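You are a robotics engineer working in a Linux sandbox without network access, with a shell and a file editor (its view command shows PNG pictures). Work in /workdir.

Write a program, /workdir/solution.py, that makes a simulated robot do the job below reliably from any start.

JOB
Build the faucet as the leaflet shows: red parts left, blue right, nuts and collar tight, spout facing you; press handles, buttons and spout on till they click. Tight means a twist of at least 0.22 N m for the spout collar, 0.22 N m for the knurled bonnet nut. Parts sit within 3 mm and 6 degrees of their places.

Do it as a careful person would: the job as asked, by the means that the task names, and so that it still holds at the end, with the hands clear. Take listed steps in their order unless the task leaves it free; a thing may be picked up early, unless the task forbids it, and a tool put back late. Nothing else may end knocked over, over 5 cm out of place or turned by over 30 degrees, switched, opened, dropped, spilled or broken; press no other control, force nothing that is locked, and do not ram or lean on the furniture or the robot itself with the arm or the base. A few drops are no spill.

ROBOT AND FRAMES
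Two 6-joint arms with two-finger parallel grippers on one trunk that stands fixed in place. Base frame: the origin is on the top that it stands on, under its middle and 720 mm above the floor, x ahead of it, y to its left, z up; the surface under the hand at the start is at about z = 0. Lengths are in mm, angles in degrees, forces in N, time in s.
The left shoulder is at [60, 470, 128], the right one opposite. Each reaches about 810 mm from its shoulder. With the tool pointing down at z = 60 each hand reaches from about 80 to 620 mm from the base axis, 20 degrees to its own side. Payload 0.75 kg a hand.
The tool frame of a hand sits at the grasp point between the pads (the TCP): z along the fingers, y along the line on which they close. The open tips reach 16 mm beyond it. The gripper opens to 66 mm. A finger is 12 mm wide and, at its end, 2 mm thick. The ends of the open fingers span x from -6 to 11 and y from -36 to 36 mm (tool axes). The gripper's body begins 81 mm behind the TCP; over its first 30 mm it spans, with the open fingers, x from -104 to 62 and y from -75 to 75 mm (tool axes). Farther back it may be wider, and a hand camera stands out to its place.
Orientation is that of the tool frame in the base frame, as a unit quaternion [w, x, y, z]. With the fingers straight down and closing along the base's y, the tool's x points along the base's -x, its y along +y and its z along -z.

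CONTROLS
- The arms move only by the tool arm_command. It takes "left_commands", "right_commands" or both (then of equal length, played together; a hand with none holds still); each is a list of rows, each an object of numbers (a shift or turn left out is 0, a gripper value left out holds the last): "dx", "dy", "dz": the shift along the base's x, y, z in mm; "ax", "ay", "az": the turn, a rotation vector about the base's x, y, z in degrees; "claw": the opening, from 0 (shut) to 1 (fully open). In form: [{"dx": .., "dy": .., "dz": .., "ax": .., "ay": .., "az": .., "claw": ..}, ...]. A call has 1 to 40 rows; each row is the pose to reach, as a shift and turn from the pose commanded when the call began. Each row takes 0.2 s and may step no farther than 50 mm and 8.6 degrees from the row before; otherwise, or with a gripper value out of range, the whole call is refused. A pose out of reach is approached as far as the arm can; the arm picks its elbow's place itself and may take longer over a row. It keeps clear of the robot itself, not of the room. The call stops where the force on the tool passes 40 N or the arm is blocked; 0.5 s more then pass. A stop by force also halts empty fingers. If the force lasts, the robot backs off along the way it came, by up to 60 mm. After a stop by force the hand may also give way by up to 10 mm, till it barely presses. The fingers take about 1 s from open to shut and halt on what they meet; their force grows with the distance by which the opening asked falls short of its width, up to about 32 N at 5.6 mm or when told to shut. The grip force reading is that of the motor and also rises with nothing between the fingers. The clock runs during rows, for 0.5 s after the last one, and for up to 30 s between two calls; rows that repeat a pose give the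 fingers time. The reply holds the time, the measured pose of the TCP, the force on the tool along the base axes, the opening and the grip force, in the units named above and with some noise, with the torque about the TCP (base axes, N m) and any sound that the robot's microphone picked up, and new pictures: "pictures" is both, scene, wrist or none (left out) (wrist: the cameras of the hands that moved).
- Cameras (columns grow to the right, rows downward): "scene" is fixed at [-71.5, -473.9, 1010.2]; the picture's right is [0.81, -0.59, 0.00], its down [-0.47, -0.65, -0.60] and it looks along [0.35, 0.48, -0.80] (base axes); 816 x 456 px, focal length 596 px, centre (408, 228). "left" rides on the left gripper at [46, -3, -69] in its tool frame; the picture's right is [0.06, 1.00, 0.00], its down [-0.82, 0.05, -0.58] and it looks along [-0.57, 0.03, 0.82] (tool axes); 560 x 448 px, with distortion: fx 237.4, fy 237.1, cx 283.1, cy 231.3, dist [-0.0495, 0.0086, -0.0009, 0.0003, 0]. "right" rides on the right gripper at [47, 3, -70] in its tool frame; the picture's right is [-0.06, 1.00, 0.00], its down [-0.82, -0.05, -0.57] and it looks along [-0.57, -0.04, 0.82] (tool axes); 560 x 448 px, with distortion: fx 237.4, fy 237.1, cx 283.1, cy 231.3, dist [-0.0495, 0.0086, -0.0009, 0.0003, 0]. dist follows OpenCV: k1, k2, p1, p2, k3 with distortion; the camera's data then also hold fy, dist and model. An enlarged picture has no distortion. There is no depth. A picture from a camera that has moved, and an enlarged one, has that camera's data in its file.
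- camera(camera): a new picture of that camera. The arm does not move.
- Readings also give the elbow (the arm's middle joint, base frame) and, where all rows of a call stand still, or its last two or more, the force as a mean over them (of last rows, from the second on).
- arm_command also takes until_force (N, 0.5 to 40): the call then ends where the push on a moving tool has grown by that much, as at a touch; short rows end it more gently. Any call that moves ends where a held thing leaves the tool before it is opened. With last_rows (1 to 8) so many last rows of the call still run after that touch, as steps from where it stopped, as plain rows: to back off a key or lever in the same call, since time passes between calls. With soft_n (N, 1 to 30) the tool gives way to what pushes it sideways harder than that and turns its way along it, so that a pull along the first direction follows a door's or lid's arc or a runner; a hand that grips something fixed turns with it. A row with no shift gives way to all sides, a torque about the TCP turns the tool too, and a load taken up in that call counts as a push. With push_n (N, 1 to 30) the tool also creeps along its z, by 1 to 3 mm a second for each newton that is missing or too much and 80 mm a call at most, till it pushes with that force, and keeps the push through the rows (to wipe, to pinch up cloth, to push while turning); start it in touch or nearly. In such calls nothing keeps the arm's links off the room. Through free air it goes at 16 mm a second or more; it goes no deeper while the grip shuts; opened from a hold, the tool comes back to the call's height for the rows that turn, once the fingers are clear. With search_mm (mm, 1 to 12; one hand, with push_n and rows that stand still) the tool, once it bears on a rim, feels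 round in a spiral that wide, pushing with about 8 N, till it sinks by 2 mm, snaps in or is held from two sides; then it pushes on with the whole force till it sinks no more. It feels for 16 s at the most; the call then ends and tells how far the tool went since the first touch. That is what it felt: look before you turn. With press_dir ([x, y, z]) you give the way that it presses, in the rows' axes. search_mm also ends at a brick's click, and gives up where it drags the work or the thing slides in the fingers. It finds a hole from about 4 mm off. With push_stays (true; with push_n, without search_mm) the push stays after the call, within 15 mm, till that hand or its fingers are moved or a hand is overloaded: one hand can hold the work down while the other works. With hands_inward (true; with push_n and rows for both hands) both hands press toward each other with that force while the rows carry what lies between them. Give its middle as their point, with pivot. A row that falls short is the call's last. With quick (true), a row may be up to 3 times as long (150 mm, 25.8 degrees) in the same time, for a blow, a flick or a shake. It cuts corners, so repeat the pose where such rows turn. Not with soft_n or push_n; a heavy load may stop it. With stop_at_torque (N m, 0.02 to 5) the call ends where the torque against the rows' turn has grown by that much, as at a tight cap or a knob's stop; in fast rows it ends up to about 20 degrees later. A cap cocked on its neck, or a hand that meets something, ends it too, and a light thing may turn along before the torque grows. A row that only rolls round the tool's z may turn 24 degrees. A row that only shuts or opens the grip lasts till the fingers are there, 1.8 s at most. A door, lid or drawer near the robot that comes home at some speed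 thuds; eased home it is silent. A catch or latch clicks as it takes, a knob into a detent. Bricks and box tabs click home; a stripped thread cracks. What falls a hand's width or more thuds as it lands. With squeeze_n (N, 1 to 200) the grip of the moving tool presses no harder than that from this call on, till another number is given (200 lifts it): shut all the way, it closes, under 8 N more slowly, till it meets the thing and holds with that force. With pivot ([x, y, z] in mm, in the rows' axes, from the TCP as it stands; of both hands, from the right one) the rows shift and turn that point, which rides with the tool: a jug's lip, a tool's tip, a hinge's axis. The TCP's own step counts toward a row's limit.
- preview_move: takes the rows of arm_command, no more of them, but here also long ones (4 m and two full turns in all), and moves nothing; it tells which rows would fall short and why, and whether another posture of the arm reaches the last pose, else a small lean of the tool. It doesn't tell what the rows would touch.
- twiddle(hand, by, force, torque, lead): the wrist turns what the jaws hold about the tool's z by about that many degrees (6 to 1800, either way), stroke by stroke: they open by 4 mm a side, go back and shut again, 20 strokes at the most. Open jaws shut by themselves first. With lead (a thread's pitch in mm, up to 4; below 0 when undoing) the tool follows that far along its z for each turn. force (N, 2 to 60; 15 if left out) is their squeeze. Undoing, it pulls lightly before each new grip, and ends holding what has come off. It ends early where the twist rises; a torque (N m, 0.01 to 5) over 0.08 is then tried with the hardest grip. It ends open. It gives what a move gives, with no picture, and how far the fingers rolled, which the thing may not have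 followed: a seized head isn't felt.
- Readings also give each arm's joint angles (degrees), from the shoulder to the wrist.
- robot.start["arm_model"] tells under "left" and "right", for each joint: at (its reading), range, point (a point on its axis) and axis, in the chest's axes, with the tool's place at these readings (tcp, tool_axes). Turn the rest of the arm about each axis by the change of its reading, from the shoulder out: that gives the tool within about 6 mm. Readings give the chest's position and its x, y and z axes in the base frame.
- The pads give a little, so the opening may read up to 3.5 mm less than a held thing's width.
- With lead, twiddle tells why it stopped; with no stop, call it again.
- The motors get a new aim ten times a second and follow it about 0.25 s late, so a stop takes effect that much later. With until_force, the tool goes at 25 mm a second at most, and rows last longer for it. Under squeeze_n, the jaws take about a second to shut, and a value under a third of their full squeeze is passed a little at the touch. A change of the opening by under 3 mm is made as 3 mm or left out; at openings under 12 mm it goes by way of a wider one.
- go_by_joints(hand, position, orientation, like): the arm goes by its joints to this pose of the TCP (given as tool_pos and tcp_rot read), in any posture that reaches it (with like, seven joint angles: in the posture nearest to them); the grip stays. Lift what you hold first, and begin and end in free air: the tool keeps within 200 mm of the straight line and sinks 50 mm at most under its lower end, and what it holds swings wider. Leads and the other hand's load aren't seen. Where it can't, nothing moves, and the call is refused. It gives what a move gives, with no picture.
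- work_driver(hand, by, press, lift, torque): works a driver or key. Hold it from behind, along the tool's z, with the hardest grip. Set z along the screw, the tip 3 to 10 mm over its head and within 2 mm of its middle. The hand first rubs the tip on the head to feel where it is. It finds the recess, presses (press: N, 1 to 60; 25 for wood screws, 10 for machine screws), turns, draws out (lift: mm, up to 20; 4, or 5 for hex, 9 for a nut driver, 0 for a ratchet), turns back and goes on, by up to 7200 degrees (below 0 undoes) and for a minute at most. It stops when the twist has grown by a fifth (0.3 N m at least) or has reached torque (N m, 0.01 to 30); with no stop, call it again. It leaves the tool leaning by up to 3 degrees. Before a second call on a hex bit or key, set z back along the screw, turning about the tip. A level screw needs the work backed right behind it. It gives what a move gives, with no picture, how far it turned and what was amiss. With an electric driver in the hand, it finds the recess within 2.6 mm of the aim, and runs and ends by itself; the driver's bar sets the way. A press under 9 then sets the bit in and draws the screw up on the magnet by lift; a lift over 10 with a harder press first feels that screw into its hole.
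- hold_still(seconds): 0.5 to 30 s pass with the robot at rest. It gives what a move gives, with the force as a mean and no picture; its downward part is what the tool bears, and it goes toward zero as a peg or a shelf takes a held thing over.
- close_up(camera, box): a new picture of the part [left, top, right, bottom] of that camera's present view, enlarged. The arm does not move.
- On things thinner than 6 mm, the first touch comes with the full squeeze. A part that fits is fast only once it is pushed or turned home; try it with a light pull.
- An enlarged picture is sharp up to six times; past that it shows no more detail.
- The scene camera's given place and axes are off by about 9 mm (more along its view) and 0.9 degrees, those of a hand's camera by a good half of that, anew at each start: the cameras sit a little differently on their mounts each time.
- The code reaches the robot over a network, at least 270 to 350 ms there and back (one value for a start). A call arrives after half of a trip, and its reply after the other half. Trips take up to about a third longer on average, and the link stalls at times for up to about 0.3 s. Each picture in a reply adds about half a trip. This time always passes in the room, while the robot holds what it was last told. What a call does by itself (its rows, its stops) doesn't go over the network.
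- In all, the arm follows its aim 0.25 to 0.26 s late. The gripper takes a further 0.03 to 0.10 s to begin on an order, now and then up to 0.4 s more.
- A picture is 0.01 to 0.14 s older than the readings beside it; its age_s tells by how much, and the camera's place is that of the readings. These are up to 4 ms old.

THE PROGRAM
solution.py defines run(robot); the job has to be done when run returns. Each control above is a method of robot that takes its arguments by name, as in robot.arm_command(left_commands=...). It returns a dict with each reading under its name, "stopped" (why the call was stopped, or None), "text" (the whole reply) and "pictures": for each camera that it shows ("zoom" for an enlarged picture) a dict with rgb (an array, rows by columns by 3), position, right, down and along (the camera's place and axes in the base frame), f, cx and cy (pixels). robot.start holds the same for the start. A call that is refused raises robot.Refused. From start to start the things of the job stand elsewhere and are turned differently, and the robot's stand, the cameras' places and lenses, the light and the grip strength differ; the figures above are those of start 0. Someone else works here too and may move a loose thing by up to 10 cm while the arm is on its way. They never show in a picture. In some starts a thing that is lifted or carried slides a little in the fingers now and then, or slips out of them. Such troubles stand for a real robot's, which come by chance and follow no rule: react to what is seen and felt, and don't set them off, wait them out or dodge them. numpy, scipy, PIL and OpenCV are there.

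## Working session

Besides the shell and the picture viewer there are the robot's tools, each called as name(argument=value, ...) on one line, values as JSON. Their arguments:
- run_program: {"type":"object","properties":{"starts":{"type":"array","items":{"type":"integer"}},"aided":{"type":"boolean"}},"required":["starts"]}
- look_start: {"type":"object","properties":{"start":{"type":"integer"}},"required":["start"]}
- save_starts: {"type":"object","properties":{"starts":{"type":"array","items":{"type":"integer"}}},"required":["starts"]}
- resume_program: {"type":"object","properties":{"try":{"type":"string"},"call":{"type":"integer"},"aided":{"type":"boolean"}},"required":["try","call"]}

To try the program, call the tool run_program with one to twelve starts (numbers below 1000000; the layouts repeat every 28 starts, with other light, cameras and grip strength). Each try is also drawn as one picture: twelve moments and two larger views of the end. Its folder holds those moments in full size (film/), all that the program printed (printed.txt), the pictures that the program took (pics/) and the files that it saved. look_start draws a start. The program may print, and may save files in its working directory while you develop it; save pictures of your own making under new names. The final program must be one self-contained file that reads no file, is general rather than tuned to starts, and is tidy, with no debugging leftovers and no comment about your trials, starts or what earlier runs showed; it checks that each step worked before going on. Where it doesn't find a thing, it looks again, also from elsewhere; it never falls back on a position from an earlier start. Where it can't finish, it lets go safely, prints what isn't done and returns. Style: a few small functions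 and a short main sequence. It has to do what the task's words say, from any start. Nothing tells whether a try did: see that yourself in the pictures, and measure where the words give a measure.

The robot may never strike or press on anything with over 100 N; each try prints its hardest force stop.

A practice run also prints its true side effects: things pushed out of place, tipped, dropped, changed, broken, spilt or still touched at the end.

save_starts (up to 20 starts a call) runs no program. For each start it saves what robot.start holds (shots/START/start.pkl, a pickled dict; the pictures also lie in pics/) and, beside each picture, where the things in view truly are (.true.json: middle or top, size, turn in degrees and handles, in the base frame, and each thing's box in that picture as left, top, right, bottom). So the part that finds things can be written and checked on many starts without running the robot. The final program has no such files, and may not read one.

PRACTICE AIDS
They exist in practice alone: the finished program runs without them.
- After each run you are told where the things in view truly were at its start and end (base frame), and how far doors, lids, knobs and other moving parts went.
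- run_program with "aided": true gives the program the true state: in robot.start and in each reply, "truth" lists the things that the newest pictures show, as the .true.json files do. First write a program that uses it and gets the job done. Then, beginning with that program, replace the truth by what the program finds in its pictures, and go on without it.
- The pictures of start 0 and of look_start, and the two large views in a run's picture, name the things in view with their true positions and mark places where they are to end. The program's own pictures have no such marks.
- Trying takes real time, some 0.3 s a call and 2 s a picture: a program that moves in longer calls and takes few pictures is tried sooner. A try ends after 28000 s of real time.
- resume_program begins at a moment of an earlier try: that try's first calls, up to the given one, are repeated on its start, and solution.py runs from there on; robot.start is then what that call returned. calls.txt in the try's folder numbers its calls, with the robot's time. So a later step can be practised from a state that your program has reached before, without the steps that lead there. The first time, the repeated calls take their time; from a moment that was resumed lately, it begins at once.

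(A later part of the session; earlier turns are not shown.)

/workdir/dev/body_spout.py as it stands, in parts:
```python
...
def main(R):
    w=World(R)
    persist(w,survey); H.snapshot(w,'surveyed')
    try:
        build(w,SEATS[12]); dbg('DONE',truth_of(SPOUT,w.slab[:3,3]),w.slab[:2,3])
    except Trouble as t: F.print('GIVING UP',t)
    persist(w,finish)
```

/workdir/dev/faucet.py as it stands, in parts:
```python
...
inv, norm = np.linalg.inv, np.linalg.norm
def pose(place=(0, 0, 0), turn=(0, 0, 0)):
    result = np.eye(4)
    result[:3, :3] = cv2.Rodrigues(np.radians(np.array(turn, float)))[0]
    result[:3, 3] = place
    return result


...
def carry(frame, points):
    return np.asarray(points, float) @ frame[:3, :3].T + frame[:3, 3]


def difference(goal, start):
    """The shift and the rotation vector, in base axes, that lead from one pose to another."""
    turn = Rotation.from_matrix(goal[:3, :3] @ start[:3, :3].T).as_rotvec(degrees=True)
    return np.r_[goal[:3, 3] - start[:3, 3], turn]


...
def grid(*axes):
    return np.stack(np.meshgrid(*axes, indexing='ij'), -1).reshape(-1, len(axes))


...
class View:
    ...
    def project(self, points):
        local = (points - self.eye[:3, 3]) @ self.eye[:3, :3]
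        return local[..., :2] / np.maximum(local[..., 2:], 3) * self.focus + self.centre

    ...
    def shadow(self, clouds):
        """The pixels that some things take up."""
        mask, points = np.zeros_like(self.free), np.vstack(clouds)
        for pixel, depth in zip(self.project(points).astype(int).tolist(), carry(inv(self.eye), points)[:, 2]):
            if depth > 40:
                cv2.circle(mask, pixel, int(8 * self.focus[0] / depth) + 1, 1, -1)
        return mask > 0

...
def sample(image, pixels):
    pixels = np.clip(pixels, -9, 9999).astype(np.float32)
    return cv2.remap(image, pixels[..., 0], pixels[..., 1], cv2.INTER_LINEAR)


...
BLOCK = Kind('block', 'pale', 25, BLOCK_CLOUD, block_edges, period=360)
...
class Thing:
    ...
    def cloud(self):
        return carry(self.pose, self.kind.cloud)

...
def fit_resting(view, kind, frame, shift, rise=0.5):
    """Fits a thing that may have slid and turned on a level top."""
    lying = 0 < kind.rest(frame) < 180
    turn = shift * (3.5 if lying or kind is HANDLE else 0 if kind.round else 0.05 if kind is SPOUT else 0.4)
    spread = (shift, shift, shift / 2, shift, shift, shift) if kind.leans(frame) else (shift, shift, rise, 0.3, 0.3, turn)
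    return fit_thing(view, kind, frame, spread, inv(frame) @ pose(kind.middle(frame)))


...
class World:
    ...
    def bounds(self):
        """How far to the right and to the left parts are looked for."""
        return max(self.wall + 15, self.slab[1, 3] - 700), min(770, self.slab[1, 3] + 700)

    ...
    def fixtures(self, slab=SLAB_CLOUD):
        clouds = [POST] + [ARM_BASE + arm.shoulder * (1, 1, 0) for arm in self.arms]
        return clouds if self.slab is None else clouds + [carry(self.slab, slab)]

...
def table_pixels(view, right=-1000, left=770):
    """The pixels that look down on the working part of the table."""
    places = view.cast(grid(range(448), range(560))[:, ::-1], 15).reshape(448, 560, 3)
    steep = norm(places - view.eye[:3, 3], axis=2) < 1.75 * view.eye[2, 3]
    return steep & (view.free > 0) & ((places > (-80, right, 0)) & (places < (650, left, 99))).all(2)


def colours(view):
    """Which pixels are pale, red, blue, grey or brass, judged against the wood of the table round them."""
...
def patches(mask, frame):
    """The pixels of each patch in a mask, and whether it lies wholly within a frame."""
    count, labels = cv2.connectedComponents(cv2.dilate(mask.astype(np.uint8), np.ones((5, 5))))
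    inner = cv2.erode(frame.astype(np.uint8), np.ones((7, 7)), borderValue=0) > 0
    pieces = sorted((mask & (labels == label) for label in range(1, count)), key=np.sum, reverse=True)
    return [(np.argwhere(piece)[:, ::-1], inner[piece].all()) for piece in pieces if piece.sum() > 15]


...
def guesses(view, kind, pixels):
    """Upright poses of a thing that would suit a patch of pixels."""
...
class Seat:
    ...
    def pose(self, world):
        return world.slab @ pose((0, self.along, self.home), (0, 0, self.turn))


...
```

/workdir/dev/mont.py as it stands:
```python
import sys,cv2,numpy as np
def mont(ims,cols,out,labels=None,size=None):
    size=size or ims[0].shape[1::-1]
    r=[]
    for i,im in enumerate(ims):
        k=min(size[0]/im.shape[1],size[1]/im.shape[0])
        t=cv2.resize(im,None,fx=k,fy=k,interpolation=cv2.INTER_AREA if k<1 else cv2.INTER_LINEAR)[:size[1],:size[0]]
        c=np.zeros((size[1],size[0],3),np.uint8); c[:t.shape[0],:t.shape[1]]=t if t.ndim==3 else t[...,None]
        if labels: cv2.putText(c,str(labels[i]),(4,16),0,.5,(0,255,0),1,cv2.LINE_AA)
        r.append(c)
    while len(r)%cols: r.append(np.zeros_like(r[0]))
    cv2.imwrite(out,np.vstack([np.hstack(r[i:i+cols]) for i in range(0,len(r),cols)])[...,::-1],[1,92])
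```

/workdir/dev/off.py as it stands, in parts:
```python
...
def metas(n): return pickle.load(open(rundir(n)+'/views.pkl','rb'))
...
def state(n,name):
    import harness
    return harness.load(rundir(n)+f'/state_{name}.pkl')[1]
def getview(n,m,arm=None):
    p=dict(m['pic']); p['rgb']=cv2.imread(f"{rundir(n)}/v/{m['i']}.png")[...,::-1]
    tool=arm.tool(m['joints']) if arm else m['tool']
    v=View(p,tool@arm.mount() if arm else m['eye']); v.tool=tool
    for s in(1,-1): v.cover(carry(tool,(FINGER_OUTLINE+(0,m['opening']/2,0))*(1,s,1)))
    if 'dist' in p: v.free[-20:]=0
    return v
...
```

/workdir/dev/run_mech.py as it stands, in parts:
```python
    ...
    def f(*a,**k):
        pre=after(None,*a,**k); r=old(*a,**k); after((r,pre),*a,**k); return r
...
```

```bash
cd /workdir; cat > /tmp/c6.py <<'EOF'
from off import *
tot={}
for s in map(int,sys.argv[1:]):
    r=f'51:{s}'; M=metas(r); w=state(r,'surveyed'); B=[t for t in w.things if t.kind is BLOCK]
    true=B[0].pose if B else pose((259.5,-178.5,0),(0,0,2))
    n0=pickle.load if 0 else None
    for m in [m for m in M if m['tag']=='scan' and 'dist' in m['pic'] and m['n']<125][1:]:
        v=getview(r,m); table=table_pixels(v,*w.bounds()); pale=colours(v)['pale']
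        px=v.project(carry(true,grid(range(-105,106,10),range(-45,46,10),[22]))); vis=(sample(table.astype(np.uint8),px[None])[0]>0).mean()
        hidden=v.shadow(w.fixtures()+[w.things[0].cloud()]); out=[]
        for name,mask in(('raw',pale),('open',cv2.morphologyEx(pale.astype(np.uint8),cv2.MORPH_OPEN,np.ones((9,9)))>0)):
            o='-'
            for pixels,whole in patches(mask&table&~hidden,table):
                tries=[(BLOCK,g) for g in guesses(v,BLOCK,pixels)]
                if tries:
                    fits=[fit_resting(v,BLOCK,g,7,3) for _,g in tries]; f=max(fits,key=lambda f:f.score); d=difference(f.pose,true)
                    o=f"{'W' if whole else 'c'} sh{f.share:.2f} n{f.count} {'ok' if norm(d[:2])<12 and abs(d[5])<6 else 'BAD'} {norm(d[:2]):.0f}"
            out.append(o)
        if vis>0.1 or out!=['-','-']: print(s,m['i'],'vis %.2f'%vis,' | '.join(out),flush=True)
EOF
(dev/py /tmp/c6.py 164 165 166 167 168 173 > /tmp/o1.txt & dev/py /tmp/c6.py 169 170 171 172 174 175 > /tmp/o2.txt; wait); cat /tmp/o1.txt /tmp/o2.txt
```

```text
164 24 vis 1.00 W sh0.59 n79 ok 3 | W sh0.58 n78 ok 3
164 36 vis 0.39 c sh0.63 n43 ok 1 | c sh0.63 n43 ok 1
164 41 vis 1.00 W sh0.75 n100 ok 0 | W sh0.73 n98 ok 0
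164 43 vis 1.00 W sh0.69 n91 ok 3 | W sh0.67 n88 ok 3
164 45 vis 0.66 c sh0.25 n17 BAD 59 | c sh0.23 n18 BAD 43
164 46 vis 0.13 - | -
164 47 vis 0.94 W sh0.61 n75 ok 2 | W sh0.59 n71 ok 2
164 48 vis 0.45 - | -
164 50 vis 0.92 c sh0.63 n71 ok 3 | c sh0.63 n71 ok 3
164 51 vis 0.25 - | -
165 24 vis 1.00 W sh0.78 n104 ok 1 | W sh0.81 n108 ok 1
165 36 vis 0.53 c sh0.73 n56 ok 1 | c sh0.75 n57 ok 1
166 11 vis 0.83 c sh0.73 n82 ok 2 | c sh0.79 n88 ok 2
166 13 vis 0.99 c sh0.64 n82 ok 4 | -
166 15 vis 0.90 c sh0.57 n63 ok 2 | W sh0.62 n68 ok 2
166 16 vis 1.00 W sh0.67 n90 ok 8 | W sh0.18 n24 BAD 26
166 30 vis 0.84 c sh0.76 n87 ok 1 | -
166 42 vis 0.98 c sh0.68 n85 ok 2 | W sh0.69 n86 ok 2
166 53 vis 0.53 c sh0.66 n56 ok 2 | -
166 56 vis 0.17 - | -
166 57 vis 1.00 W sh0.71 n95 ok 4 | -
167 24 vis 1.00 W sh0.72 n96 ok 1 | W sh0.75 n101 ok 1
167 38 vis 0.84 c sh0.62 n71 ok 2 | c sh0.73 n84 ok 3
167 41 vis 0.86 c sh0.68 n69 ok 2 | c sh0.62 n63 ok 1
168 24 vis 0.84 c sh0.65 n72 ok 2 | c sh0.34 n41 BAD 45
168 39 vis 0.46 c sh0.79 n65 ok 2 | c sh0.72 n60 ok 1
168 42 vis 0.85 c sh0.72 n78 ok 5 | c sh0.75 n82 ok 5
168 46 vis 0.82 - | -
168 51 vis 1.00 W sh0.56 n75 ok 2 | -
173 24 vis 0.80 c sh0.59 n60 ok 2 | c sh0.53 n54 ok 3
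173 43 vis 0.83 - | c sh0.57 n56 ok 4
173 46 vis 0.96 c sh0.66 n78 ok 1 | c sh0.65 n77 ok 1
173 47 vis 0.44 c sh0.70 n58 ok 2 | c sh0.71 n58 ok 2
173 48 vis 0.56 c sh0.62 n60 ok 5 | c sh0.58 n56 ok 3
173 51 vis 0.97 c sh0.68 n84 ok 2 | c sh0.66 n81 ok 2
173 52 vis 0.91 c sh0.64 n72 ok 2 | c sh0.66 n74 ok 2
173 53 vis 1.00 c sh0.51 n68 ok 3 | -
173 55 vis 0.73 c sh0.46 n48 ok 2 | c sh0.46 n48 ok 2
169 24 vis 1.00 W sh0.83 n111 ok 1 | W sh0.77 n103 ok 1
169 36 vis 0.47 c sh0.75 n62 ok 2 | c sh0.66 n55 ok 1
169 41 vis 0.85 c sh0.70 n80 ok 1 | c sh0.74 n84 ok 1
169 42 vis 0.35 - | -
170 11 vis 1.00 W sh0.72 n96 BAD 12 | W sh0.69 n93 BAD 12
170 25 vis 0.98 W sh0.25 n33 BAD 114 | c sh0.70 n87 ok 3
170 41 vis 0.35 - | -
170 44 vis 0.95 W sh0.66 n77 ok 3 | W sh0.68 n79 ok 4
170 47 vis 0.73 c sh0.36 n34 BAD 44 | -
170 49 vis 0.55 c sh0.51 n29 ok 4 | c sh0.55 n32 ok 4
171 11 vis 1.00 W sh0.58 n78 ok 5 | W sh0.60 n81 ok 5
171 25 vis 1.00 c sh0.57 n73 ok 2 | c sh0.58 n74 ok 2
171 36 vis 1.00 W sh0.53 n71 ok 3 | W sh0.58 n78 ok 3
171 44 vis 0.35 c sh0.70 n48 ok 5 | c sh0.57 n39 ok 3
172 24 vis 1.00 W sh0.67 n90 ok 2 | W sh0.68 n91 ok 1
172 36 vis 1.00 W sh0.60 n80 ok 5 | W sh0.55 n74 ok 4
172 40 vis 0.56 c sh0.79 n72 ok 1 | c sh0.79 n72 ok 1
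174 24 vis 1.00 W sh0.71 n95 ok 1 | W sh0.72 n97 ok 1
174 39 vis 0.73 c sh0.63 n59 ok 1 | c sh0.66 n62 ok 1
175 24 vis 0.96 c sh0.74 n89 ok 0 | c sh0.80 n96 ok 1
175 40 vis 0.25 - | -
175 42 vis 0.45 - | -
175 46 vis 0.97 c sh0.65 n80 ok 2 | c sh0.63 n77 ok 2
175 48 vis 1.00 W sh0.73 n98 ok 2 | W sh0.76 n102 ok 2
```

```bash
cd /workdir; ls; ls dev dev/src; wc -l dev/src/*; cat dev/src/g_find.py
```

```text
dev
out
pics
runs
shots
solution.py
start0
dev:
__pycache__
ba0.py
ba1.py
body_drop.py
body_drop2.py
body_full.py
body_spout.py
build.py
cal0.py
cal1.py
dims.py
dims2.py
ed.py
ev.py
faucet.py
fing.py
fing2.py
fing3.py
fits.py
h2.py
harness.py
idev.py
idpic.py
idset.py
idshow.py
inhand.py
inhand2.py
kin0.py
kin1.py
kin2.py
layouts.py
lg
lib0.py
lowstat.py
mk
mont.py
off.py
p20.py
pics.py
plans.py
play.py
prof.py
py
run_find.py
run_head.py
run_mech.py
sheet.py
showplan.py
slack.py
slack2.py
slips.py
src
src_v1
src_v10
src_v2
src_v3
src_v4
src_v5
src_v6
src_v7
src_v8
src_v9
stiff.py
stub.py
t1.py
t2.py
t3.py
tab.py
tune.py

dev/src:
a_geo.py
b_view.py
c_parts.py
d_arm.py
e_world.py
f_calib.py
g_find.py
h_plan.py
i_handle.py
j_build.py
  112 dev/src/a_geo.py
  217 dev/src/b_view.py
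  185 dev/src/c_parts.py
  230 dev/src/d_arm.py
  117 dev/src/e_world.py
   71 dev/src/f_calib.py
  206 dev/src/g_find.py
  159 dev/src/h_plan.py
  235 dev/src/i_handle.py
  219 dev/src/j_build.py
 1751 total


# ---------------------------------------------------------------- finding things

PLACES = grid(range(0, 561, 40), range(-800, 701, 40), [15])


def table_pixels(view, right=-1000, left=770):
    """The pixels that look down on the working part of the table."""
    places = view.cast(grid(range(448), range(560))[:, ::-1], 15).reshape(448, 560, 3)
    steep = norm(places - view.eye[:3, 3], axis=2) < 1.75 * view.eye[2, 3]
    return steep & (view.free > 0) & ((places > (-80, right, 0)) & (places < (650, left, 99))).all(2)


def colours(view):
    """Which pixels are pale, red, blue, grey or brass, judged against the wood of the table round them."""
    red, green, blue = np.log(cv2.GaussianBlur(view.rgb, (0, 0), 0.7) + 8).transpose(2, 0, 1)
    shades = np.dstack([red - blue, 0.58 * red - green + 0.42 * blue, green])
    wood = (abs(red - blue - 0.6) < 0.35) & table_pixels(view)
    shades -= np.median(shades[wood], axis=0) if wood.any() else (0.55, 0, 4.5)
    wood = (wood & (abs(shades) < (0.22, 0.06, 0.7)).all(2)).astype(np.float32)
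    shades -= cv2.blur(shades * wood[..., None], (171, 171)) / (cv2.blur(wood, (171, 171))[..., None] + 0.05)
    warm, pink, light = shades.transpose(2, 0, 1)
    return {'pale': (light > 0.3) & (warm > -0.42), 'blue': warm < -1.0,
            'red': (pink > 0.18) & (warm > -0.1) & (light + pink + 0.42 * warm > -0.95),
            'grey': (abs(warm + 0.6) < 0.32) & (abs(pink) < 0.1),
            'brass': ((pink < -0.08) | (light > 0.4)) & (warm > -0.3)}


def colour_maps(view, x, y, height):
    """The colours of a view as seen from straight above, on a grid at a height."""
    pixels = view.project(grid(x, y, [height])).reshape(len(x), len(y), 2)
    return {name: sample((mask * view.free).astype(np.float32), pixels) for name, mask in colours(view).items()}


def spot_slab(view):
    x, y = np.arange(150, 430, 4.0), np.arange(-560, 400, 4.0)
    flat = colour_maps(view, x, y, SLAB_HEIGHT)
    score = cv2.blur(flat['grey'], (85, 30))
    for name, side in (('red', SIDE), ('blue', -SIDE)):
        label = cv2.dilate(cv2.blur(flat[name], (8, 3)), np.ones((5, 7)))
        score = score + np.roll(cv2.GaussianBlur(label, (0, 0), 2), (11, -side // 4), (0, 1))
    row, column = np.unravel_index(score.argmax(), score.shape)
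    return pose((x[row], y[column], SLAB_HEIGHT))


def spot_spout(view):
    """The pose of a lying spout that best follows a narrow grey band."""
    x, y, finds = np.arange(-60, 700, 4.0), np.arange(-900, 800, 4.0), []
    grey = colour_maps(view, x, y, 14)['grey']
    band = cv2.GaussianBlur(grey, (0, 0), 1.5) - cv2.GaussianBlur(grey, (0, 0), 5)
    for bearing, lean in grid(range(0, 360, 8), (90, -90)):
        frame = SPOUT.resting((0, 0, 0), bearing, lean)
        cells = np.round(carry(frame, np.r_[grid([0], [0], (34, 48, 62)), spout_axis(14)])[:, :2] / -4).astype(int)
        score = sum(np.roll(band, cell, (0, 1)) for cell in cells)
        row, column = np.unravel_index(score.argmax(), score.shape)
        finds.append((score.max(), pose((x[row], y[column], 0)) @ frame))
    return max(finds, key=lambda find: find[0])[1]


def free_width(world, view):
    """How far to the right the table is seen to go on."""
    y = np.arange(world.wall, -1100, -10)
    pixels = view.project(grid(range(150, 700, 10), y, [0])).reshape(-1, len(y), 2)
    seen = sample(view.free, pixels)
    wood = seen * sample(1 - colours(view)['grey'].astype(np.uint8), pixels)
    return y[max(np.argmin(np.r_[wood.sum(0) > np.maximum(0.6 * seen.sum(0), 12), False]) - 1, 0)]


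def in_sight(eye, view):
    """Which places on the table a camera with the picture frame of a view would show well from a pose."""
    local = carry(inv(eye), PLACES)
    pixels = local[:, :2] / np.maximum(local[:, 2:], 3) * view.focus + view.centre
    roomy = cv2.erode(view.free, np.ones((41, 41)), borderValue=0)
    return (sample(roomy, pixels[None])[0] > 0) & (norm(local, axis=1) < 1.45 * eye[2, 3])


def patches(mask, frame):
    """The pixels of each patch in a mask, and whether it lies wholly within a frame."""
    count, labels = cv2.connectedComponents(cv2.dilate(mask.astype(np.uint8), np.ones((5, 5))))
    inner = cv2.erode(frame.astype(np.uint8), np.ones((7, 7)), borderValue=0) > 0
    pieces = sorted((mask & (labels == label) for label in range(1, count)), key=np.sum, reverse=True)
    return [(np.argwhere(piece)[:, ::-1], inner[piece].all()) for piece in pieces if piece.sum() > 15]


def grounded(world, eye, kind, frame):
    """A pose moved along the line of sight to where the thing would rest on something."""
    tops = [thing.cloud() for thing in world.things if thing.kind in (PLATE, BLOCK)]
    tops = np.vstack(tops + [carry(world.slab, box((-60, -170, -1), (60, 170, 0)))])
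    foot = np.r_[kind.middle(frame)[:2], carry(frame, kind.cloud)[:, 2].min()]
    options = foot + np.outer(np.arange(64) - foot[2], foot - eye) / (foot - eye)[2]
    gaps = [place[2] - tops[norm(tops[:, :2] - place[:2], axis=1) < 5.7, 2].max(initial=0) for place in options]
    return pose(options[np.argmin(8 * np.abs(gaps) + abs(options[:, 2] - foot[2]))] - foot) @ frame


def guesses(view, kind, pixels):
    """Upright poses of a thing that would suit a patch of pixels."""
    centre, sides, angle = cv2.minAreaRect(view.cast(pixels, kind.mark)[:, :2].astype(np.float32))
    length, width = np.ptp(kind.cloud[:, :2], axis=0)
    if length < 100:
        return [pose((*centre, 0))] if 0.5 * length < max(sides) < length + 30 and min(sides) > 0.3 * width else []
    return [pose((*centre, 0), (0, 0, angle + 90 * quarter)) @ pose((end * (length - sides[quarter % 2]) / 2, 0, 0))
            for quarter in range(4) for end in (1, -1)
            if 90 < sides[quarter % 2] < length + 50 and -12 < sides[1 - quarter % 2] - width < 40]


def toppled(view, kind, upright):
    """The other poses in which a thing would show at the same place in a view."""
    pixel = view.project(carry(upright, [(0, 0, kind.mark)]))
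    for lean in kind.rests[1:]:
        for bearing in range(0, 360, 60 if lean < 180 else 360):
            frame = kind.resting(upright[:3, 3], bearing, lean)
            mark = carry(frame, (0, 0, min(kind.mark + 6, kind.height / 2)))
            yield pose(view.cast(pixel, mark[2])[0] - mark) @ frame


def identify(view, tries, doubt):
    """The thing that suits a view best, or None. Some kinds are tried at given poses. If the share of their
    edges that is seen leaves doubt, they are tried toppled there too, and at last leaning."""
    fits = [(kind, fit_resting(view, kind, guess, 7, 3)) for kind, guess in tries]
    if max(fit.share for _, fit in fits) < doubt:
        fits += [(kind, fit_resting(view, kind, frame, 7, 3)) for kind, guess in tries for frame in toppled(view, kind, guess)]
    if max(fit.share for _, fit in fits) < min(doubt, 0.45):
        fits += [(kind, fit_thing(view, kind, fit.pose, (4, 4, 4, 16, 16, 16), pose((0, 0, kind.height / 2))))
                 for kind, fit in sorted(fits, key=lambda find: -find[1].score)[:10] if kind.waists]
    finds = []
    for kind, fit in fits:
        trust = np.interp(fit.share, (0.6, 0.68), (0.82, 1.3)) if tilt(fit.pose) > 6 else 1
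        if fit.share * trust > 0.36:
            finds.append((fit.score * trust, Thing(kind, fit.pose, fit.share * (1 if trust == 1 else 0.8))))
    return max(finds, key=lambda find: find[0], default=(0, None))[1]


def scan(world, arm, wanted):
    """Adds the things in a new picture to the world, and returns the places that need no other look."""
    view = arm.view(arm.picture())
    world.wall = free_width(world, view)
    table, done = table_pixels(view, *world.bounds()), in_sight(view.eye, view)
    for colour, mask in colours(view).items():
        flat, slab = ((PLATE, BLOCK), TRIMMINGS) if colour in ('red', 'blue') else ((), SLAB_CLOUD)
        hidden = view.shadow(world.fixtures(slab) + [thing.cloud() for thing in world.things if thing.kind not in flat])
        for pixels, whole in patches(mask & table & ~hidden, table):
            tries = [(kind, guess) for kind in dict.fromkeys(KIT) if kind.colour == colour
                     for guess in guesses(view, kind, pixels)]
            doubtful = [thing.kind for thing in world.things if thing.share < 0.55 and not thing.fitted]
            if any(kind in world.missing(wanted) + doubtful for kind, _ in tries):
                cloud = np.vstack([carry(guess, kind.cloud) for kind, guess in tries])
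                found = whole and identify(arm.zoom(cloud), tries, 0 if BLOCK in world.missing() else 0.47)
                if found:
                    found.pose = grounded(world, view.eye[:3, 3], found.kind, found.pose)
                    world.add(found)
                else:
                    done &= cKDTree(view.cast(pixels, 15)).query(PLACES)[0] > 50
    if SPOUT in world.missing(wanted):
        guess = spot_spout(view)
        fit = fit_resting(arm.zoom(carry(guess, SPOUT.cloud), 25), SPOUT, guess, 12)
        if fit.share > 0.4:
            world.add(Thing(SPOUT, fit.pose))
    return done & (sample(hidden.astype(np.uint8), view.project(PLACES)[None])[0] == 0)


def lookouts(world):
    """Poses of either hand high over the table, each with the places that it would show."""
    found = []
    for arm in world.arms:
        view = arm.view(arm.link.robot.start['pictures'][arm.side])
        for bearing, reach, lean, roll in grid(range(-120, 121, 20), (180, 280, 380, 460), (-20, 0, 20), range(-140, 141, 70)):
            tool = pose(arm.shoulder * (1, 1, 0), (0, 0, bearing)) @ pose((reach, 0, 290), (0, lean, 0)) @ DOWN @ about('z', roll)
            if arm.reaches(tool) and arm.sign * tool[1, 3] > -80:
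                found.append((arm, tool, in_sight(tool @ arm.mount(), view)))
    return found


def search(world, wanted, near=None, looks=16):
    """Looks over the table till nothing wanted is missing, always from where most new places are seen."""
    world.ceiling = 0
    options, interest = lookouts(world), 1.0 * (world.obstacles().query(PLACES)[0] > 15)
    if near is not None:
        interest *= 0.03 + np.exp(-(norm(PLACES[:, :2] - near[:2], axis=1) / 130) ** 2)
    for _ in range(looks):
        if not world.missing(wanted):
            break
        world.ceiling = 235 if BLOCK in world.missing() else 110
        obstacles, hands = world.obstacles(), {arm: arm.tool() for arm in world.arms}
        options.sort(key=lambda option: interest @ (option[2] & (np.clip(PLACES[:, 1], *world.bounds()) == PLACES[:, 1]))
                     / (3 + norm(difference(option[1], hands[option[0]]) / (400, 400, 400, 150, 150, 150))))
        while clearance(obstacles, options[-1][0].body(options[-1][1], FULL_OPENING)) < 30:
            options.pop()
        arm, tool, expected = options.pop()
        travel(world, arm, tool, FULL_OPENING)
        interest = interest * np.where(scan(world, arm, wanted), 0.02, np.where(expected, 0.4, 1))
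    world.ceiling = 0


def survey(world):
    """Calibrates the arms from high up and finds the tall things, then does so from near by and finds all."""
    for looks, wanted in ((HIGH_LOOKS, [BLOCK]), (LOW_LOOKS, KIT)):
        for arm in world.arms[::-1]:
            study_slab(world, arm, looks)
        fits = []
        for arm, joints, picture in world.pictures:
            view = arm.view(picture, joints=joints)
            world.wall = free_width(world, view)
            fits.append(locate(view, leaflet_edges, pose((490, world.slab[1, 3], 0)), (35, 50, 0, 0, 0, 3)))
        world.things = [Thing(LEAFLET, max(fits, key=lambda fit: fit.count).pose)]
        search(world, wanted, world.slab[:3, 3] - (0, 280, 0) if looks is HIGH_LOOKS else None)
```

```bash
cd /workdir; cat dev/src/h_plan.py dev/src/d_arm.py
```

```text
# ---------------------------------------------------------------- planning grips

LIFT = 28       # how high a load is over a place when it moves sideways
RASH = 70       # the cost from which a move would hit something


@dataclass(eq=False)
class Grip:
    """The poses of tool and pads in a thing's frame, and how far the hand backs off to be clear of the thing."""
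    tool: np.ndarray
    pads: np.ndarray
    depth: float
    width: float
    opening: float
    cost: float


@dataclass
class Move:
    cost: float
    arm: Arm = None
    grip: Grip = None
    source: np.ndarray = None
    goal: np.ndarray = None


def backed(tool, distance):
    return tool @ pose((0, 0, -distance))


def grip_on(kind, spin, lean, height, width, aside=0, spare=25, cost=0, shift=None):
    """A grip at a height on a thing. The shift leads from the middle of the contact to the TCP."""
    pads = pose((0, aside, height), (0, 0, spin))
    tool = pads @ about('y', lean) @ DOWN @ pose(shift or (-kind.offset, 0, -8))
    depth = 45 if kind is SPOUT and lean else max(kind.height - height, 0) + 12
    return Grip(tool, pads, depth, width, min(width + spare, FULL_OPENING), cost)


def spout_grips(upright):
    """Grips from the side on the spout's riser that keep the hand off its bend."""
    bend, spins = cKDTree(SPOUT.cloud), range(60, 301, 15)
    for lean, spin, along, narrow in (grid((-30, -40, -52, -64), spins, [0], [0]) if upright else
                                      grid((-40, -52, -64, -78, -90, -110, 80, 90, 110), spins, (0, -22, 16), (0, 1))):
        cost = (lean / 20) ** 2 if upright else abs(along + 4) / 2.5 + 3 * narrow
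        grip = grip_on(SPOUT, spin, lean, 112 + along, SPOUT.grip[1], 0, 25 - 12 * narrow, cost)
        finger = FINGER + (0, 21, 0)
        if all(clearance(bend, carry(backed(grip.tool, back), np.vstack([finger, finger * (1, -1, 1), HAND]))) > 9
               for back in (0, 20, 45)):
            yield grip


@functools.cache
def grips(kind, upright=True):
    """The ways to hold a thing, the best first. The plate can also be taken by the web beside its middle hole."""
    if kind.waists and not upright:
        found = [grip_on(kind, kind.roll, sign * lean, height, width, 0, 25 - 12 * narrow,
                         min(abs(lean - 90), 180 - lean) / 15 + 2 * rank + 3 * narrow, (-4, 0, -13))
                 for rank, (height, width, leans) in enumerate(kind.waists)
                 for sign, lean, narrow in grid((1, -1), leans, (0, 1))]
    else:
        found = [grip_on(kind, spin, lean, *kind.grip, cost=abs(lean / 6) ** 1.5)
                 for spin, lean in grid(kind.spins, [0] if kind is SPOUT else (0, 12, -12, 24, -24, 34, -34))]
    if kind is SPOUT:
        found += spout_grips(upright)
    if kind is PLATE:
        found += [grip_on(kind, spin, lean, 11, 11.7, aside, 16, 3 - lean / 4)
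                  for spin, lean, aside in grid((0, 180), (0, -12), (21.5, -21.5))]
    return sorted(found, key=lambda grip: grip.cost)


def awkwardness(arm, obstacles, tool, opening):
    """A cost for a pose of the hand. It is high near obstacles, near the arm's own foot, which the robot gives a
    wide berth, near poses already tried for this step, and with the wrist twisted."""
    points, joints = arm.body(tool, opening), arm.joints_for(tool)
    gaps = np.minimum(obstacles.query(points, distance_upper_bound=45)[0], points[:, 2] + 6)
    gaps[2 * len(FINGER):] -= 9
    berth = norm(points - np.r_[arm.shoulder[:2], 20], axis=1).min()
    return ((3 * np.exp(-gaps / 2) + 0.01 * np.exp(-gaps / 12)).sum() + np.exp((128 - berth) / 5)
            + sum(3 for other in arm.tried if norm(difference(tool, other)) < 20)
            + abs(joints[3]) / 100 + (joints[5] / 200) ** 2)


class Site:
    """A place where a thing is taken up or put down, with the height that it needs over that."""

    def __init__(self, obstacles, kind, frame, lift):
        self.obstacles, self.kind, self.frame, self.lift = obstacles, kind, frame, lift

    @functools.cache
    def handiest(self, arm, grip):
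        """The least cost of a grip among the turns that the thing allows, and its frame turned so."""
        best, turns = (np.inf, self.frame), [self.frame @ about('z', angle) for angle in range(0, 360, self.kind.period)]
        for turned in sorted(turns, key=lambda turned: abs(turned[2] @ grip.tool[:, 1])):
            tool = turned @ grip.tool
            tools, slant = (tool, backed(tool, grip.depth + 25), raised(tool, self.lift)), (7 * tool[2, 1]) ** 2
            if slant < min(best[0], 19) and tool[2, 2] < -0.3 and all(map(arm.reaches, tools)):
                stretch = (55 / min(arm.joints_for(tool)[2] for tool in tools)) ** 6
                cost = slant + stretch + sum(awkwardness(arm, self.obstacles, tool, grip.opening) for tool in tools[:2])
                best = min(best, (cost + self.hidden(arm, tools[1]), turned), key=lambda option: option[0])
        return best

    def hidden(self, arm, tool):
        """A cost for whatever lies between the camera and a toppled thing."""
        if not self.kind.rest(self.frame):
            return 0
        sight = np.linspace(self.kind.middle(self.frame), (tool @ arm.mount())[:3, 3], 40)[4:]
        return 20 * np.exp(-clearance(self.obstacles, sight) / 5)


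def best_move(world, source, goals, most=RASH):
    """The cheapest move from a site to any of some others. One on the spot must not wind the wrist past its end."""
    best = Move(most)
    for grip, arm, goal in itertools.product(grips(source.kind, not source.kind.rest(source.frame)), world.arms, goals):
        if grip.cost < best.cost and grip.cost + source.handiest(arm, grip)[0] < best.cost:
            (first, start), (second, end) = source.handiest(arm, grip), goal.handiest(arm, grip)
            wound = abs(arm.joints_for(end @ grip.tool) - arm.joints_for(start @ grip.tool)).max()
            if wound < 170 or norm(end[:3, 3] - start[:3, 3]) > 1:
                best = min(best, Move(grip.cost + first + second, arm, grip, start, end), key=lambda move: move.cost)
    return best


def free_spots(obstacles, thing, lean):
    """Roomy sites on the table between the arms and near a thing. In its hole it can only be turned."""
    kind, spots, chosen = thing.kind, [], []
    if thing.in_hole():
        return [Site(obstacles, kind, swivelled(thing.pose, angle), 0) for angle in (60, -60, 90, -90, 120, -120)]
    bearings = range(0, 360, 45) if 0 < lean < 180 else range(0, kind.period, 15)
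    for x, y, bearing in grid(range(120, 480, 20), range(-500, 501, 20), bearings):
        frame = kind.resting((x, y, 0), bearing, np.copysign(lean, thing.pose[2, 1]))
        room = clearance(obstacles, carry(frame, kind.cloud[::4]), 110 if kind.rest(thing.pose) else 45)
        if room > 12:
            spots.append((frame, room - np.hypot(x - 60, 470 + abs(y)) / 5, room - norm(frame[:3, 3] - thing.pose[:3, 3]) / 5))
    for merit, count in ((1, 5), (2, 7)) if not kind.rest(thing.pose) else ((1, 10), (2, 24)):
        for frame, *_ in sorted(spots, key=lambda spot: -spot[merit]):
            if len(chosen) < count and all(norm(difference(frame, other)) > 50 for other in chosen):
                chosen.append(frame)
    return [Site(obstacles, kind, frame, LIFT) for frame in chosen]


def plan(world, thing, place, lift):
    """The next move of a thing, and whether that is to its place. Else it goes to a spot where it can be gripped
    better, or where it is set down a quarter turn nearer to upright. A lying spout may go on facing any way."""
    obstacles, kind = world.obstacles([thing]), thing.kind
    source, lean = Site(obstacles, kind, thing.pose, LIFT + kind.sunk), kind.rest(thing.pose)
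    final, swivels = kind is SPOUT or not lean, range(0, 360, 30) if lean else [0]
    goals = [Site(obstacles, kind, swivelled(place, angle), lift) for angle in swivels] if final \
        else free_spots(obstacles, thing, max(lean - 90, 0))
    best = direct = best_move(world, source, goals)
    detour = 1 if thing.in_hole() else 6
    for spot in free_spots(obstacles, thing, lean) if direct.cost > detour + 3 else ():
        later = detour + best_move(world, spot, goals, best.cost).cost
        move = best_move(world, source, [spot], best.cost - later)
        if move.arm:
            best, move.cost = move, move.cost + later
    if best.arm is None:
        raise Lost(thing, 'cannot be gripped where it seems to be')
    return best, best is direct and final


# ---------------------------------------------------------------- the arms

DOWN = about('y', 180)
UPPER_ARM, FOREARM, WRIST = np.array([60.0, 0, 300]), 300, 200
LOWEST, HIGHEST = np.array([-170, -98, 35, -165, 8, -168]), np.array([170, 66, 172, 165, 121, 168])
PALM, BERTH = (0, 0, -60), 144      # the robot keeps this point of the hand so far from the shoulder
FULL_OPENING, TIP, HARDEST = 66, 16, 200
FINGER_OUTLINE = np.array([(-2, -0.5, 17), (10, -0.5, 17), (10, 2, 17), (12.5, 14, -4), (15, 23, -21), (18, 37, -32),
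                           (16, 42, -40), (9, 42, -48), (-8, 58, -61), (-28, 58, -66), (-28, 5, -66)])
FINGER = np.vstack([grid(np.linspace(-2 - 26 * t, 10 + 18 * t, 3 + int(4 * t)),
                         np.linspace(0, 3 + 30 * min(1.5 * t, 1), 2 + int(3 * t)), [TIP - 80 * t])
                    for t in np.linspace(0, 1, 11)])
HAND = np.vstack([box((-36, -76, -112), (32, 76, -80), 14), box((-105, -26, -142), (-30, 26, -88), 14),
                  box((40, -12, -95), (66, 12, -58), 12), box((-32, -32, -230), (32, 32, -112), 22)])
ELBOW = grid((-30, 80), (-35, 35), (240, 325))
# How far off the readings may be: joint zeros, droop under gravity, camera mount, shoulder place.
ERROR_SPREAD = np.r_[1, 1, 1, 2.5, 2.5, 2.5, 0.01, 0.3, 0.3, 0.3, 0.3, 0.01, 6, 6, 6, 0.5, 0.5, 0.5, 1.5, 1.5, 1]


def forward(joints):
    """The tool's pose from the shoulder."""
    forearm = about('z', joints[0]) @ about('y', joints[1] + joints[2])
    tool = forearm @ about('z', joints[3]) @ about('y', joints[4]) @ about('z', joints[5])
    tool[:3, 3] = elbow(joints) + FOREARM * forearm[:3, 2] + WRIST * tool[:3, 2]
    return tool


def elbow(joints):
    return carry(about('z', joints[0]) @ about('y', joints[1]), UPPER_ARM)


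def backward(tool):
    """The joint angles, elbow up, for a pose from the shoulder."""
    wrist = tool[:3, 3] - WRIST * tool[:3, 2]
    span, upper = norm(wrist), norm(UPPER_ARM)
    lean, up, down = np.degrees(np.arccos(np.clip(
        [wrist[2] / span, (upper ** 2 + span ** 2 - FOREARM ** 2) / (2 * upper * span),
         (FOREARM ** 2 + span ** 2 - upper ** 2) / (2 * FOREARM * span)], -1, 1)))
    shoulder = lean - up - heading(UPPER_ARM[::-2])
    rest = about('y', -lean - down) @ about('z', -heading(wrist)) @ tool
    return np.array([heading(wrist), shoulder, lean + down - shoulder, heading(rest[:2, 2]), tilt(rest),
                     heading(rest[2, :2] * (-1, 1))])


def droop(joints):
    q = np.radians(joints)
    pitch = q[1] + q[2]
    return np.sin([0, q[1], pitch, q[3], pitch + q[4], 0])


def play(joints):
    """How far each joint trails its command by friction, which at the shoulder grows with the reach."""
    return np.array([0.08, 0.15 + norm(forward(joints)[:2, 3]) / 680, 0.42, 0.15, 0.15, 0.12])


def sag(joints):
    """How far each joint's command lies above where the arm's weight leaves it."""
    return np.array([0, -norm(forward(joints)[:2, 3]) / 430, -0.3, 0, -0.15, 0])


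def finger_edges(opening):
    strokes = (((11.6, 13.5, -4), (10.7, 1.6, 9.3), 14), ((8.4, 0, TIP), (0.5, 0, TIP), 6),
               ((-2.55, 0.27, 13), (-17.5, 4.3, -30), 20))
    rows = []
    for (start, end, count), side in itertools.product(strokes, (1, -1)):
        ends = (np.array([start, end]) + (0, opening / 2, 0)) * (1, side, 1)
        rows.append(line(*ends[::side], -LIGHT, count, facing=0))
    return np.vstack(rows)


class Link:
    """The robot's controls, keeping the newest readings."""

    def __init__(self, robot):
        self.robot, self.readings = robot, robot.start

    def __call__(self, control, **arguments):
        try:
            reply = getattr(self.robot, control)(**arguments)
        except self.robot.Refused as refusal:
            raise Trouble(f'{control} was refused: {refusal}') from None
        if 'left_tool_pos' in reply:
            self.readings = reply
        return reply


class Arm:
    """One arm with its camera. Poses are true ones, as far as the calibration in `error` knows."""

    def __init__(self, link, side):
        self.link, self.side, self.sign = link, side, 1 if side == 'left' else -1
        self.shoulder = np.add(link.readings['arm_model'][side]['point'][1], link.readings['chest position'])
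        self.error = np.zeros(len(ERROR_SPREAD))
        self.sightings, self.tried = [], []
        self.slack = np.zeros(6)
        self.load = self.hold = self.grip = self.origin = self.free_level = None
        self.lens = {key: link.readings['pictures'][side][key] for key in ('f', 'cx', 'cy')}

    def reading(self, name):
        return np.array(self.link.readings[f'{self.side}_{name}'])

    def joints(self):
        """The joint angles as read, sharpened by the finer reading of the tool's place."""
        angles = np.delete(self.reading('joint angles'), 2)
        angles[[0, 3, 5]] *= -self.sign
        tool = forward(angles)
        tool[:3, 3] = self.reading('tool_pos') - self.shoulder
        return angles + wrap(backward(tool) - angles)

    def tool(self, joints=None, error=None):
        joints = self.joints() if joints is None else joints
        error = self.error if error is None else error
        return pose(self.shoulder + error[18:]) @ forward(joints + error[:6] + error[6:12] * droop(joints))

    def mount(self, error=None):
        error = self.error if error is None else error
        usual = pose((47, -3 * self.sign, -70), (-1.05 * self.sign, -35.1, -3.35 * self.sign))
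        return moved(usual @ about('z', 90), error[12:18])

    def joints_for(self, tool):
        joints = backward(pose(-self.shoulder - self.error[18:]) @ tool)
        return joints - self.error[:6] - self.error[6:12] * droop(joints)

    def reaches(self, tool):
        joints = self.joints_for(tool)
        return (joints > LOWEST).all() and (joints < HIGHEST).all() and norm(carry(forward(joints), PALM)) > BERTH

    def load_pose(self):
        return self.tool() @ self.hold

    def opening(self):
        return float(self.reading('grip_width'))

    def feels(self, grip):
        """Whether the shut fingers have something between them that is as wide as the grip expects."""
        return abs(self.opening() - grip.width) < 4.5 and self.reading('grasp_force') > 8

    def body(self, tool, opening):
        """Points on the fingers, the hand, the forearm and the elbow."""
        finger, joints = FINGER + (0, opening / 2, 0), self.joints_for(tool)
        upper = pose(self.shoulder) @ about('z', joints[0]) @ about('y', joints[1])
        forearm = np.linspace(carry(upper, UPPER_ARM), carry(tool, (0, 0, -WRIST)), 12)[2:] - (0, 0, 35)
        return np.vstack([carry(tool, np.vstack([finger, finger * (1, -1, 1), HAND])), forearm, carry(upper, ELBOW)])

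    def send(self, steps, opening=None, **options):
        rows = [dict(zip(('dx', 'dy', 'dz', 'ax', 'ay', 'az'), map(float, step))) for step in steps]
        if opening is not None:
            for row in rows:
                row['claw'] = min(opening / FULL_OPENING, 1.0)
        reply = self.link('arm_command', **{f'{self.side}_commands': rows}, **options)
        if self.load and 'snap' in str(reply.get('heard')):
            self.load.clicked = True
        return reply

    def steer(self, stops, opening=None, **options):
        """Goes through joint angles, a row each, leading every joint by the play that its friction makes."""
        start, slack, lag = self.joints(), self.slack, play(stops[-1])
        aims = [start + sag(start) + slack]
        for before, joints in zip([start, *stops], stops):
            way = np.sign(joints - before)
            slack = np.where(abs(joints - before) > 0.04, way * np.maximum(lag, way * slack), slack)
            aim = joints + sag(joints) + slack
            aims.extend(np.linspace(aims[-1], aim, strides(forward(aim), forward(aims[-1]), 47, 8.2) + 1)[1:])
        reply = self.send([difference(forward(aim), forward(aims[0])) for aim in aims[1:]], opening, **options)
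        wound = np.clip(slack + stops[-1] - self.joints(), -lag - 0.6, lag + 0.6)
        idle = np.minimum(abs(self.joints() - start), abs(stops[-1] - start)) < 0.12
        self.slack = np.where(idle, wound, np.clip(slack, -lag, lag)) * (not reply['stopped'])
        return reply

    def roll(self, angle, rest=0, **options):
        """Turns the wrist alone, and rests for some rows."""
        angles = np.r_[np.linspace(0, angle, int(abs(angle) / 8) + 2)[1:], [angle] * rest]
        return self.steer(self.joints() + np.outer(angles, np.eye(6)[5]), **options)

    def slide(self, goal, pace=10, **options):
        """Goes straight to the goal."""
        start, end = forward(self.joints()), forward(self.joints_for(goal))
        shares = np.linspace(0, 1, strides(end, start, pace, 5) + 1)[1:]
        return self.steer([backward(moved(start, share * difference(end, start))) for share in shares], **options)

    def follow(self, route, pace, opening=None):
        """Goes through a list of joint angles."""
        stops = [self.joints()]
        for goal in route:
            for count in itertools.count(1):
                leg = np.linspace(stops[-1], goal, count + 1)
                tools = [forward(joints) for joints in leg]
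                if all(strides(b, a, pace, 6.2) == 1 for a, b in zip(tools, tools[1:])):
                    break
            stops.extend(leg[1:] if abs(goal - leg[0]).max() > 0.01 else [])
        for first in range(1, len(stops), 26):
            reply = self.steer(stops[first:first + 26], opening)
            if reply['stopped']:
                raise Trouble(f'the {self.side} arm was stopped: {reply["stopped"]}')

    def settle(self, start, goal, tolerance=1.3):
        """Comes to the goal from about the start in equal steps of every joint, so that none of them sticks."""
        joints = self.joints_for(goal)
        lead = self.joints_for(start) - joints
        lead[[0, 3, 5]] = np.where(lead[[0, 3, 5]] < -0.3, -1, 1) * (1.3, 2.0, 1.8)
        for _ in range(3):
            for rest in (1, 0.5, 0):
                self.follow([joints + rest * lead], 20 if rest == 1 else 4)
            if norm((inv(goal) @ self.tool())[:2, 3]) < tolerance:
                break

    def set_opening(self, opening, **options):
        return self.send([np.zeros(6)], opening, **options)

    def view(self, picture, masked=True, joints=None):
        tool = self.tool(joints)
        view = View(picture, tool @ self.mount())
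        for side in (1, -1) if masked else ():
            view.cover(carry(tool, (FINGER_OUTLINE + (0, self.opening() / 2, 0)) * (1, side, 1)))
        view.free[-20:] &= 'dist' not in picture
        return view

    def picture(self):
        return self.send([np.zeros(6)], pictures='wrist')['pictures'][self.side]

    def zoom(self, points, margin=14):
        """An enlarged view of the place where some points are."""
        local = carry(inv(self.tool() @ self.mount()), points)
        pixels = local[:, :2] / np.maximum(local[:, 2:], 3) * self.lens['f'] + (self.lens['cx'], self.lens['cy'])
        half = np.clip((np.ptp(pixels, axis=0) / 2 + margin).dot(np.diag([1, 1.25])).max(), 48, 270) * np.array([1, 0.8])
        middle = np.clip((pixels.min(0) + pixels.max(0)) / 2, half, (560, 448) - half)
        part = [int(v) for v in np.r_[middle - half, middle + half]]
        return self.view(self.link('close_up', camera=self.side, box=part)['pictures']['zoom'])
```

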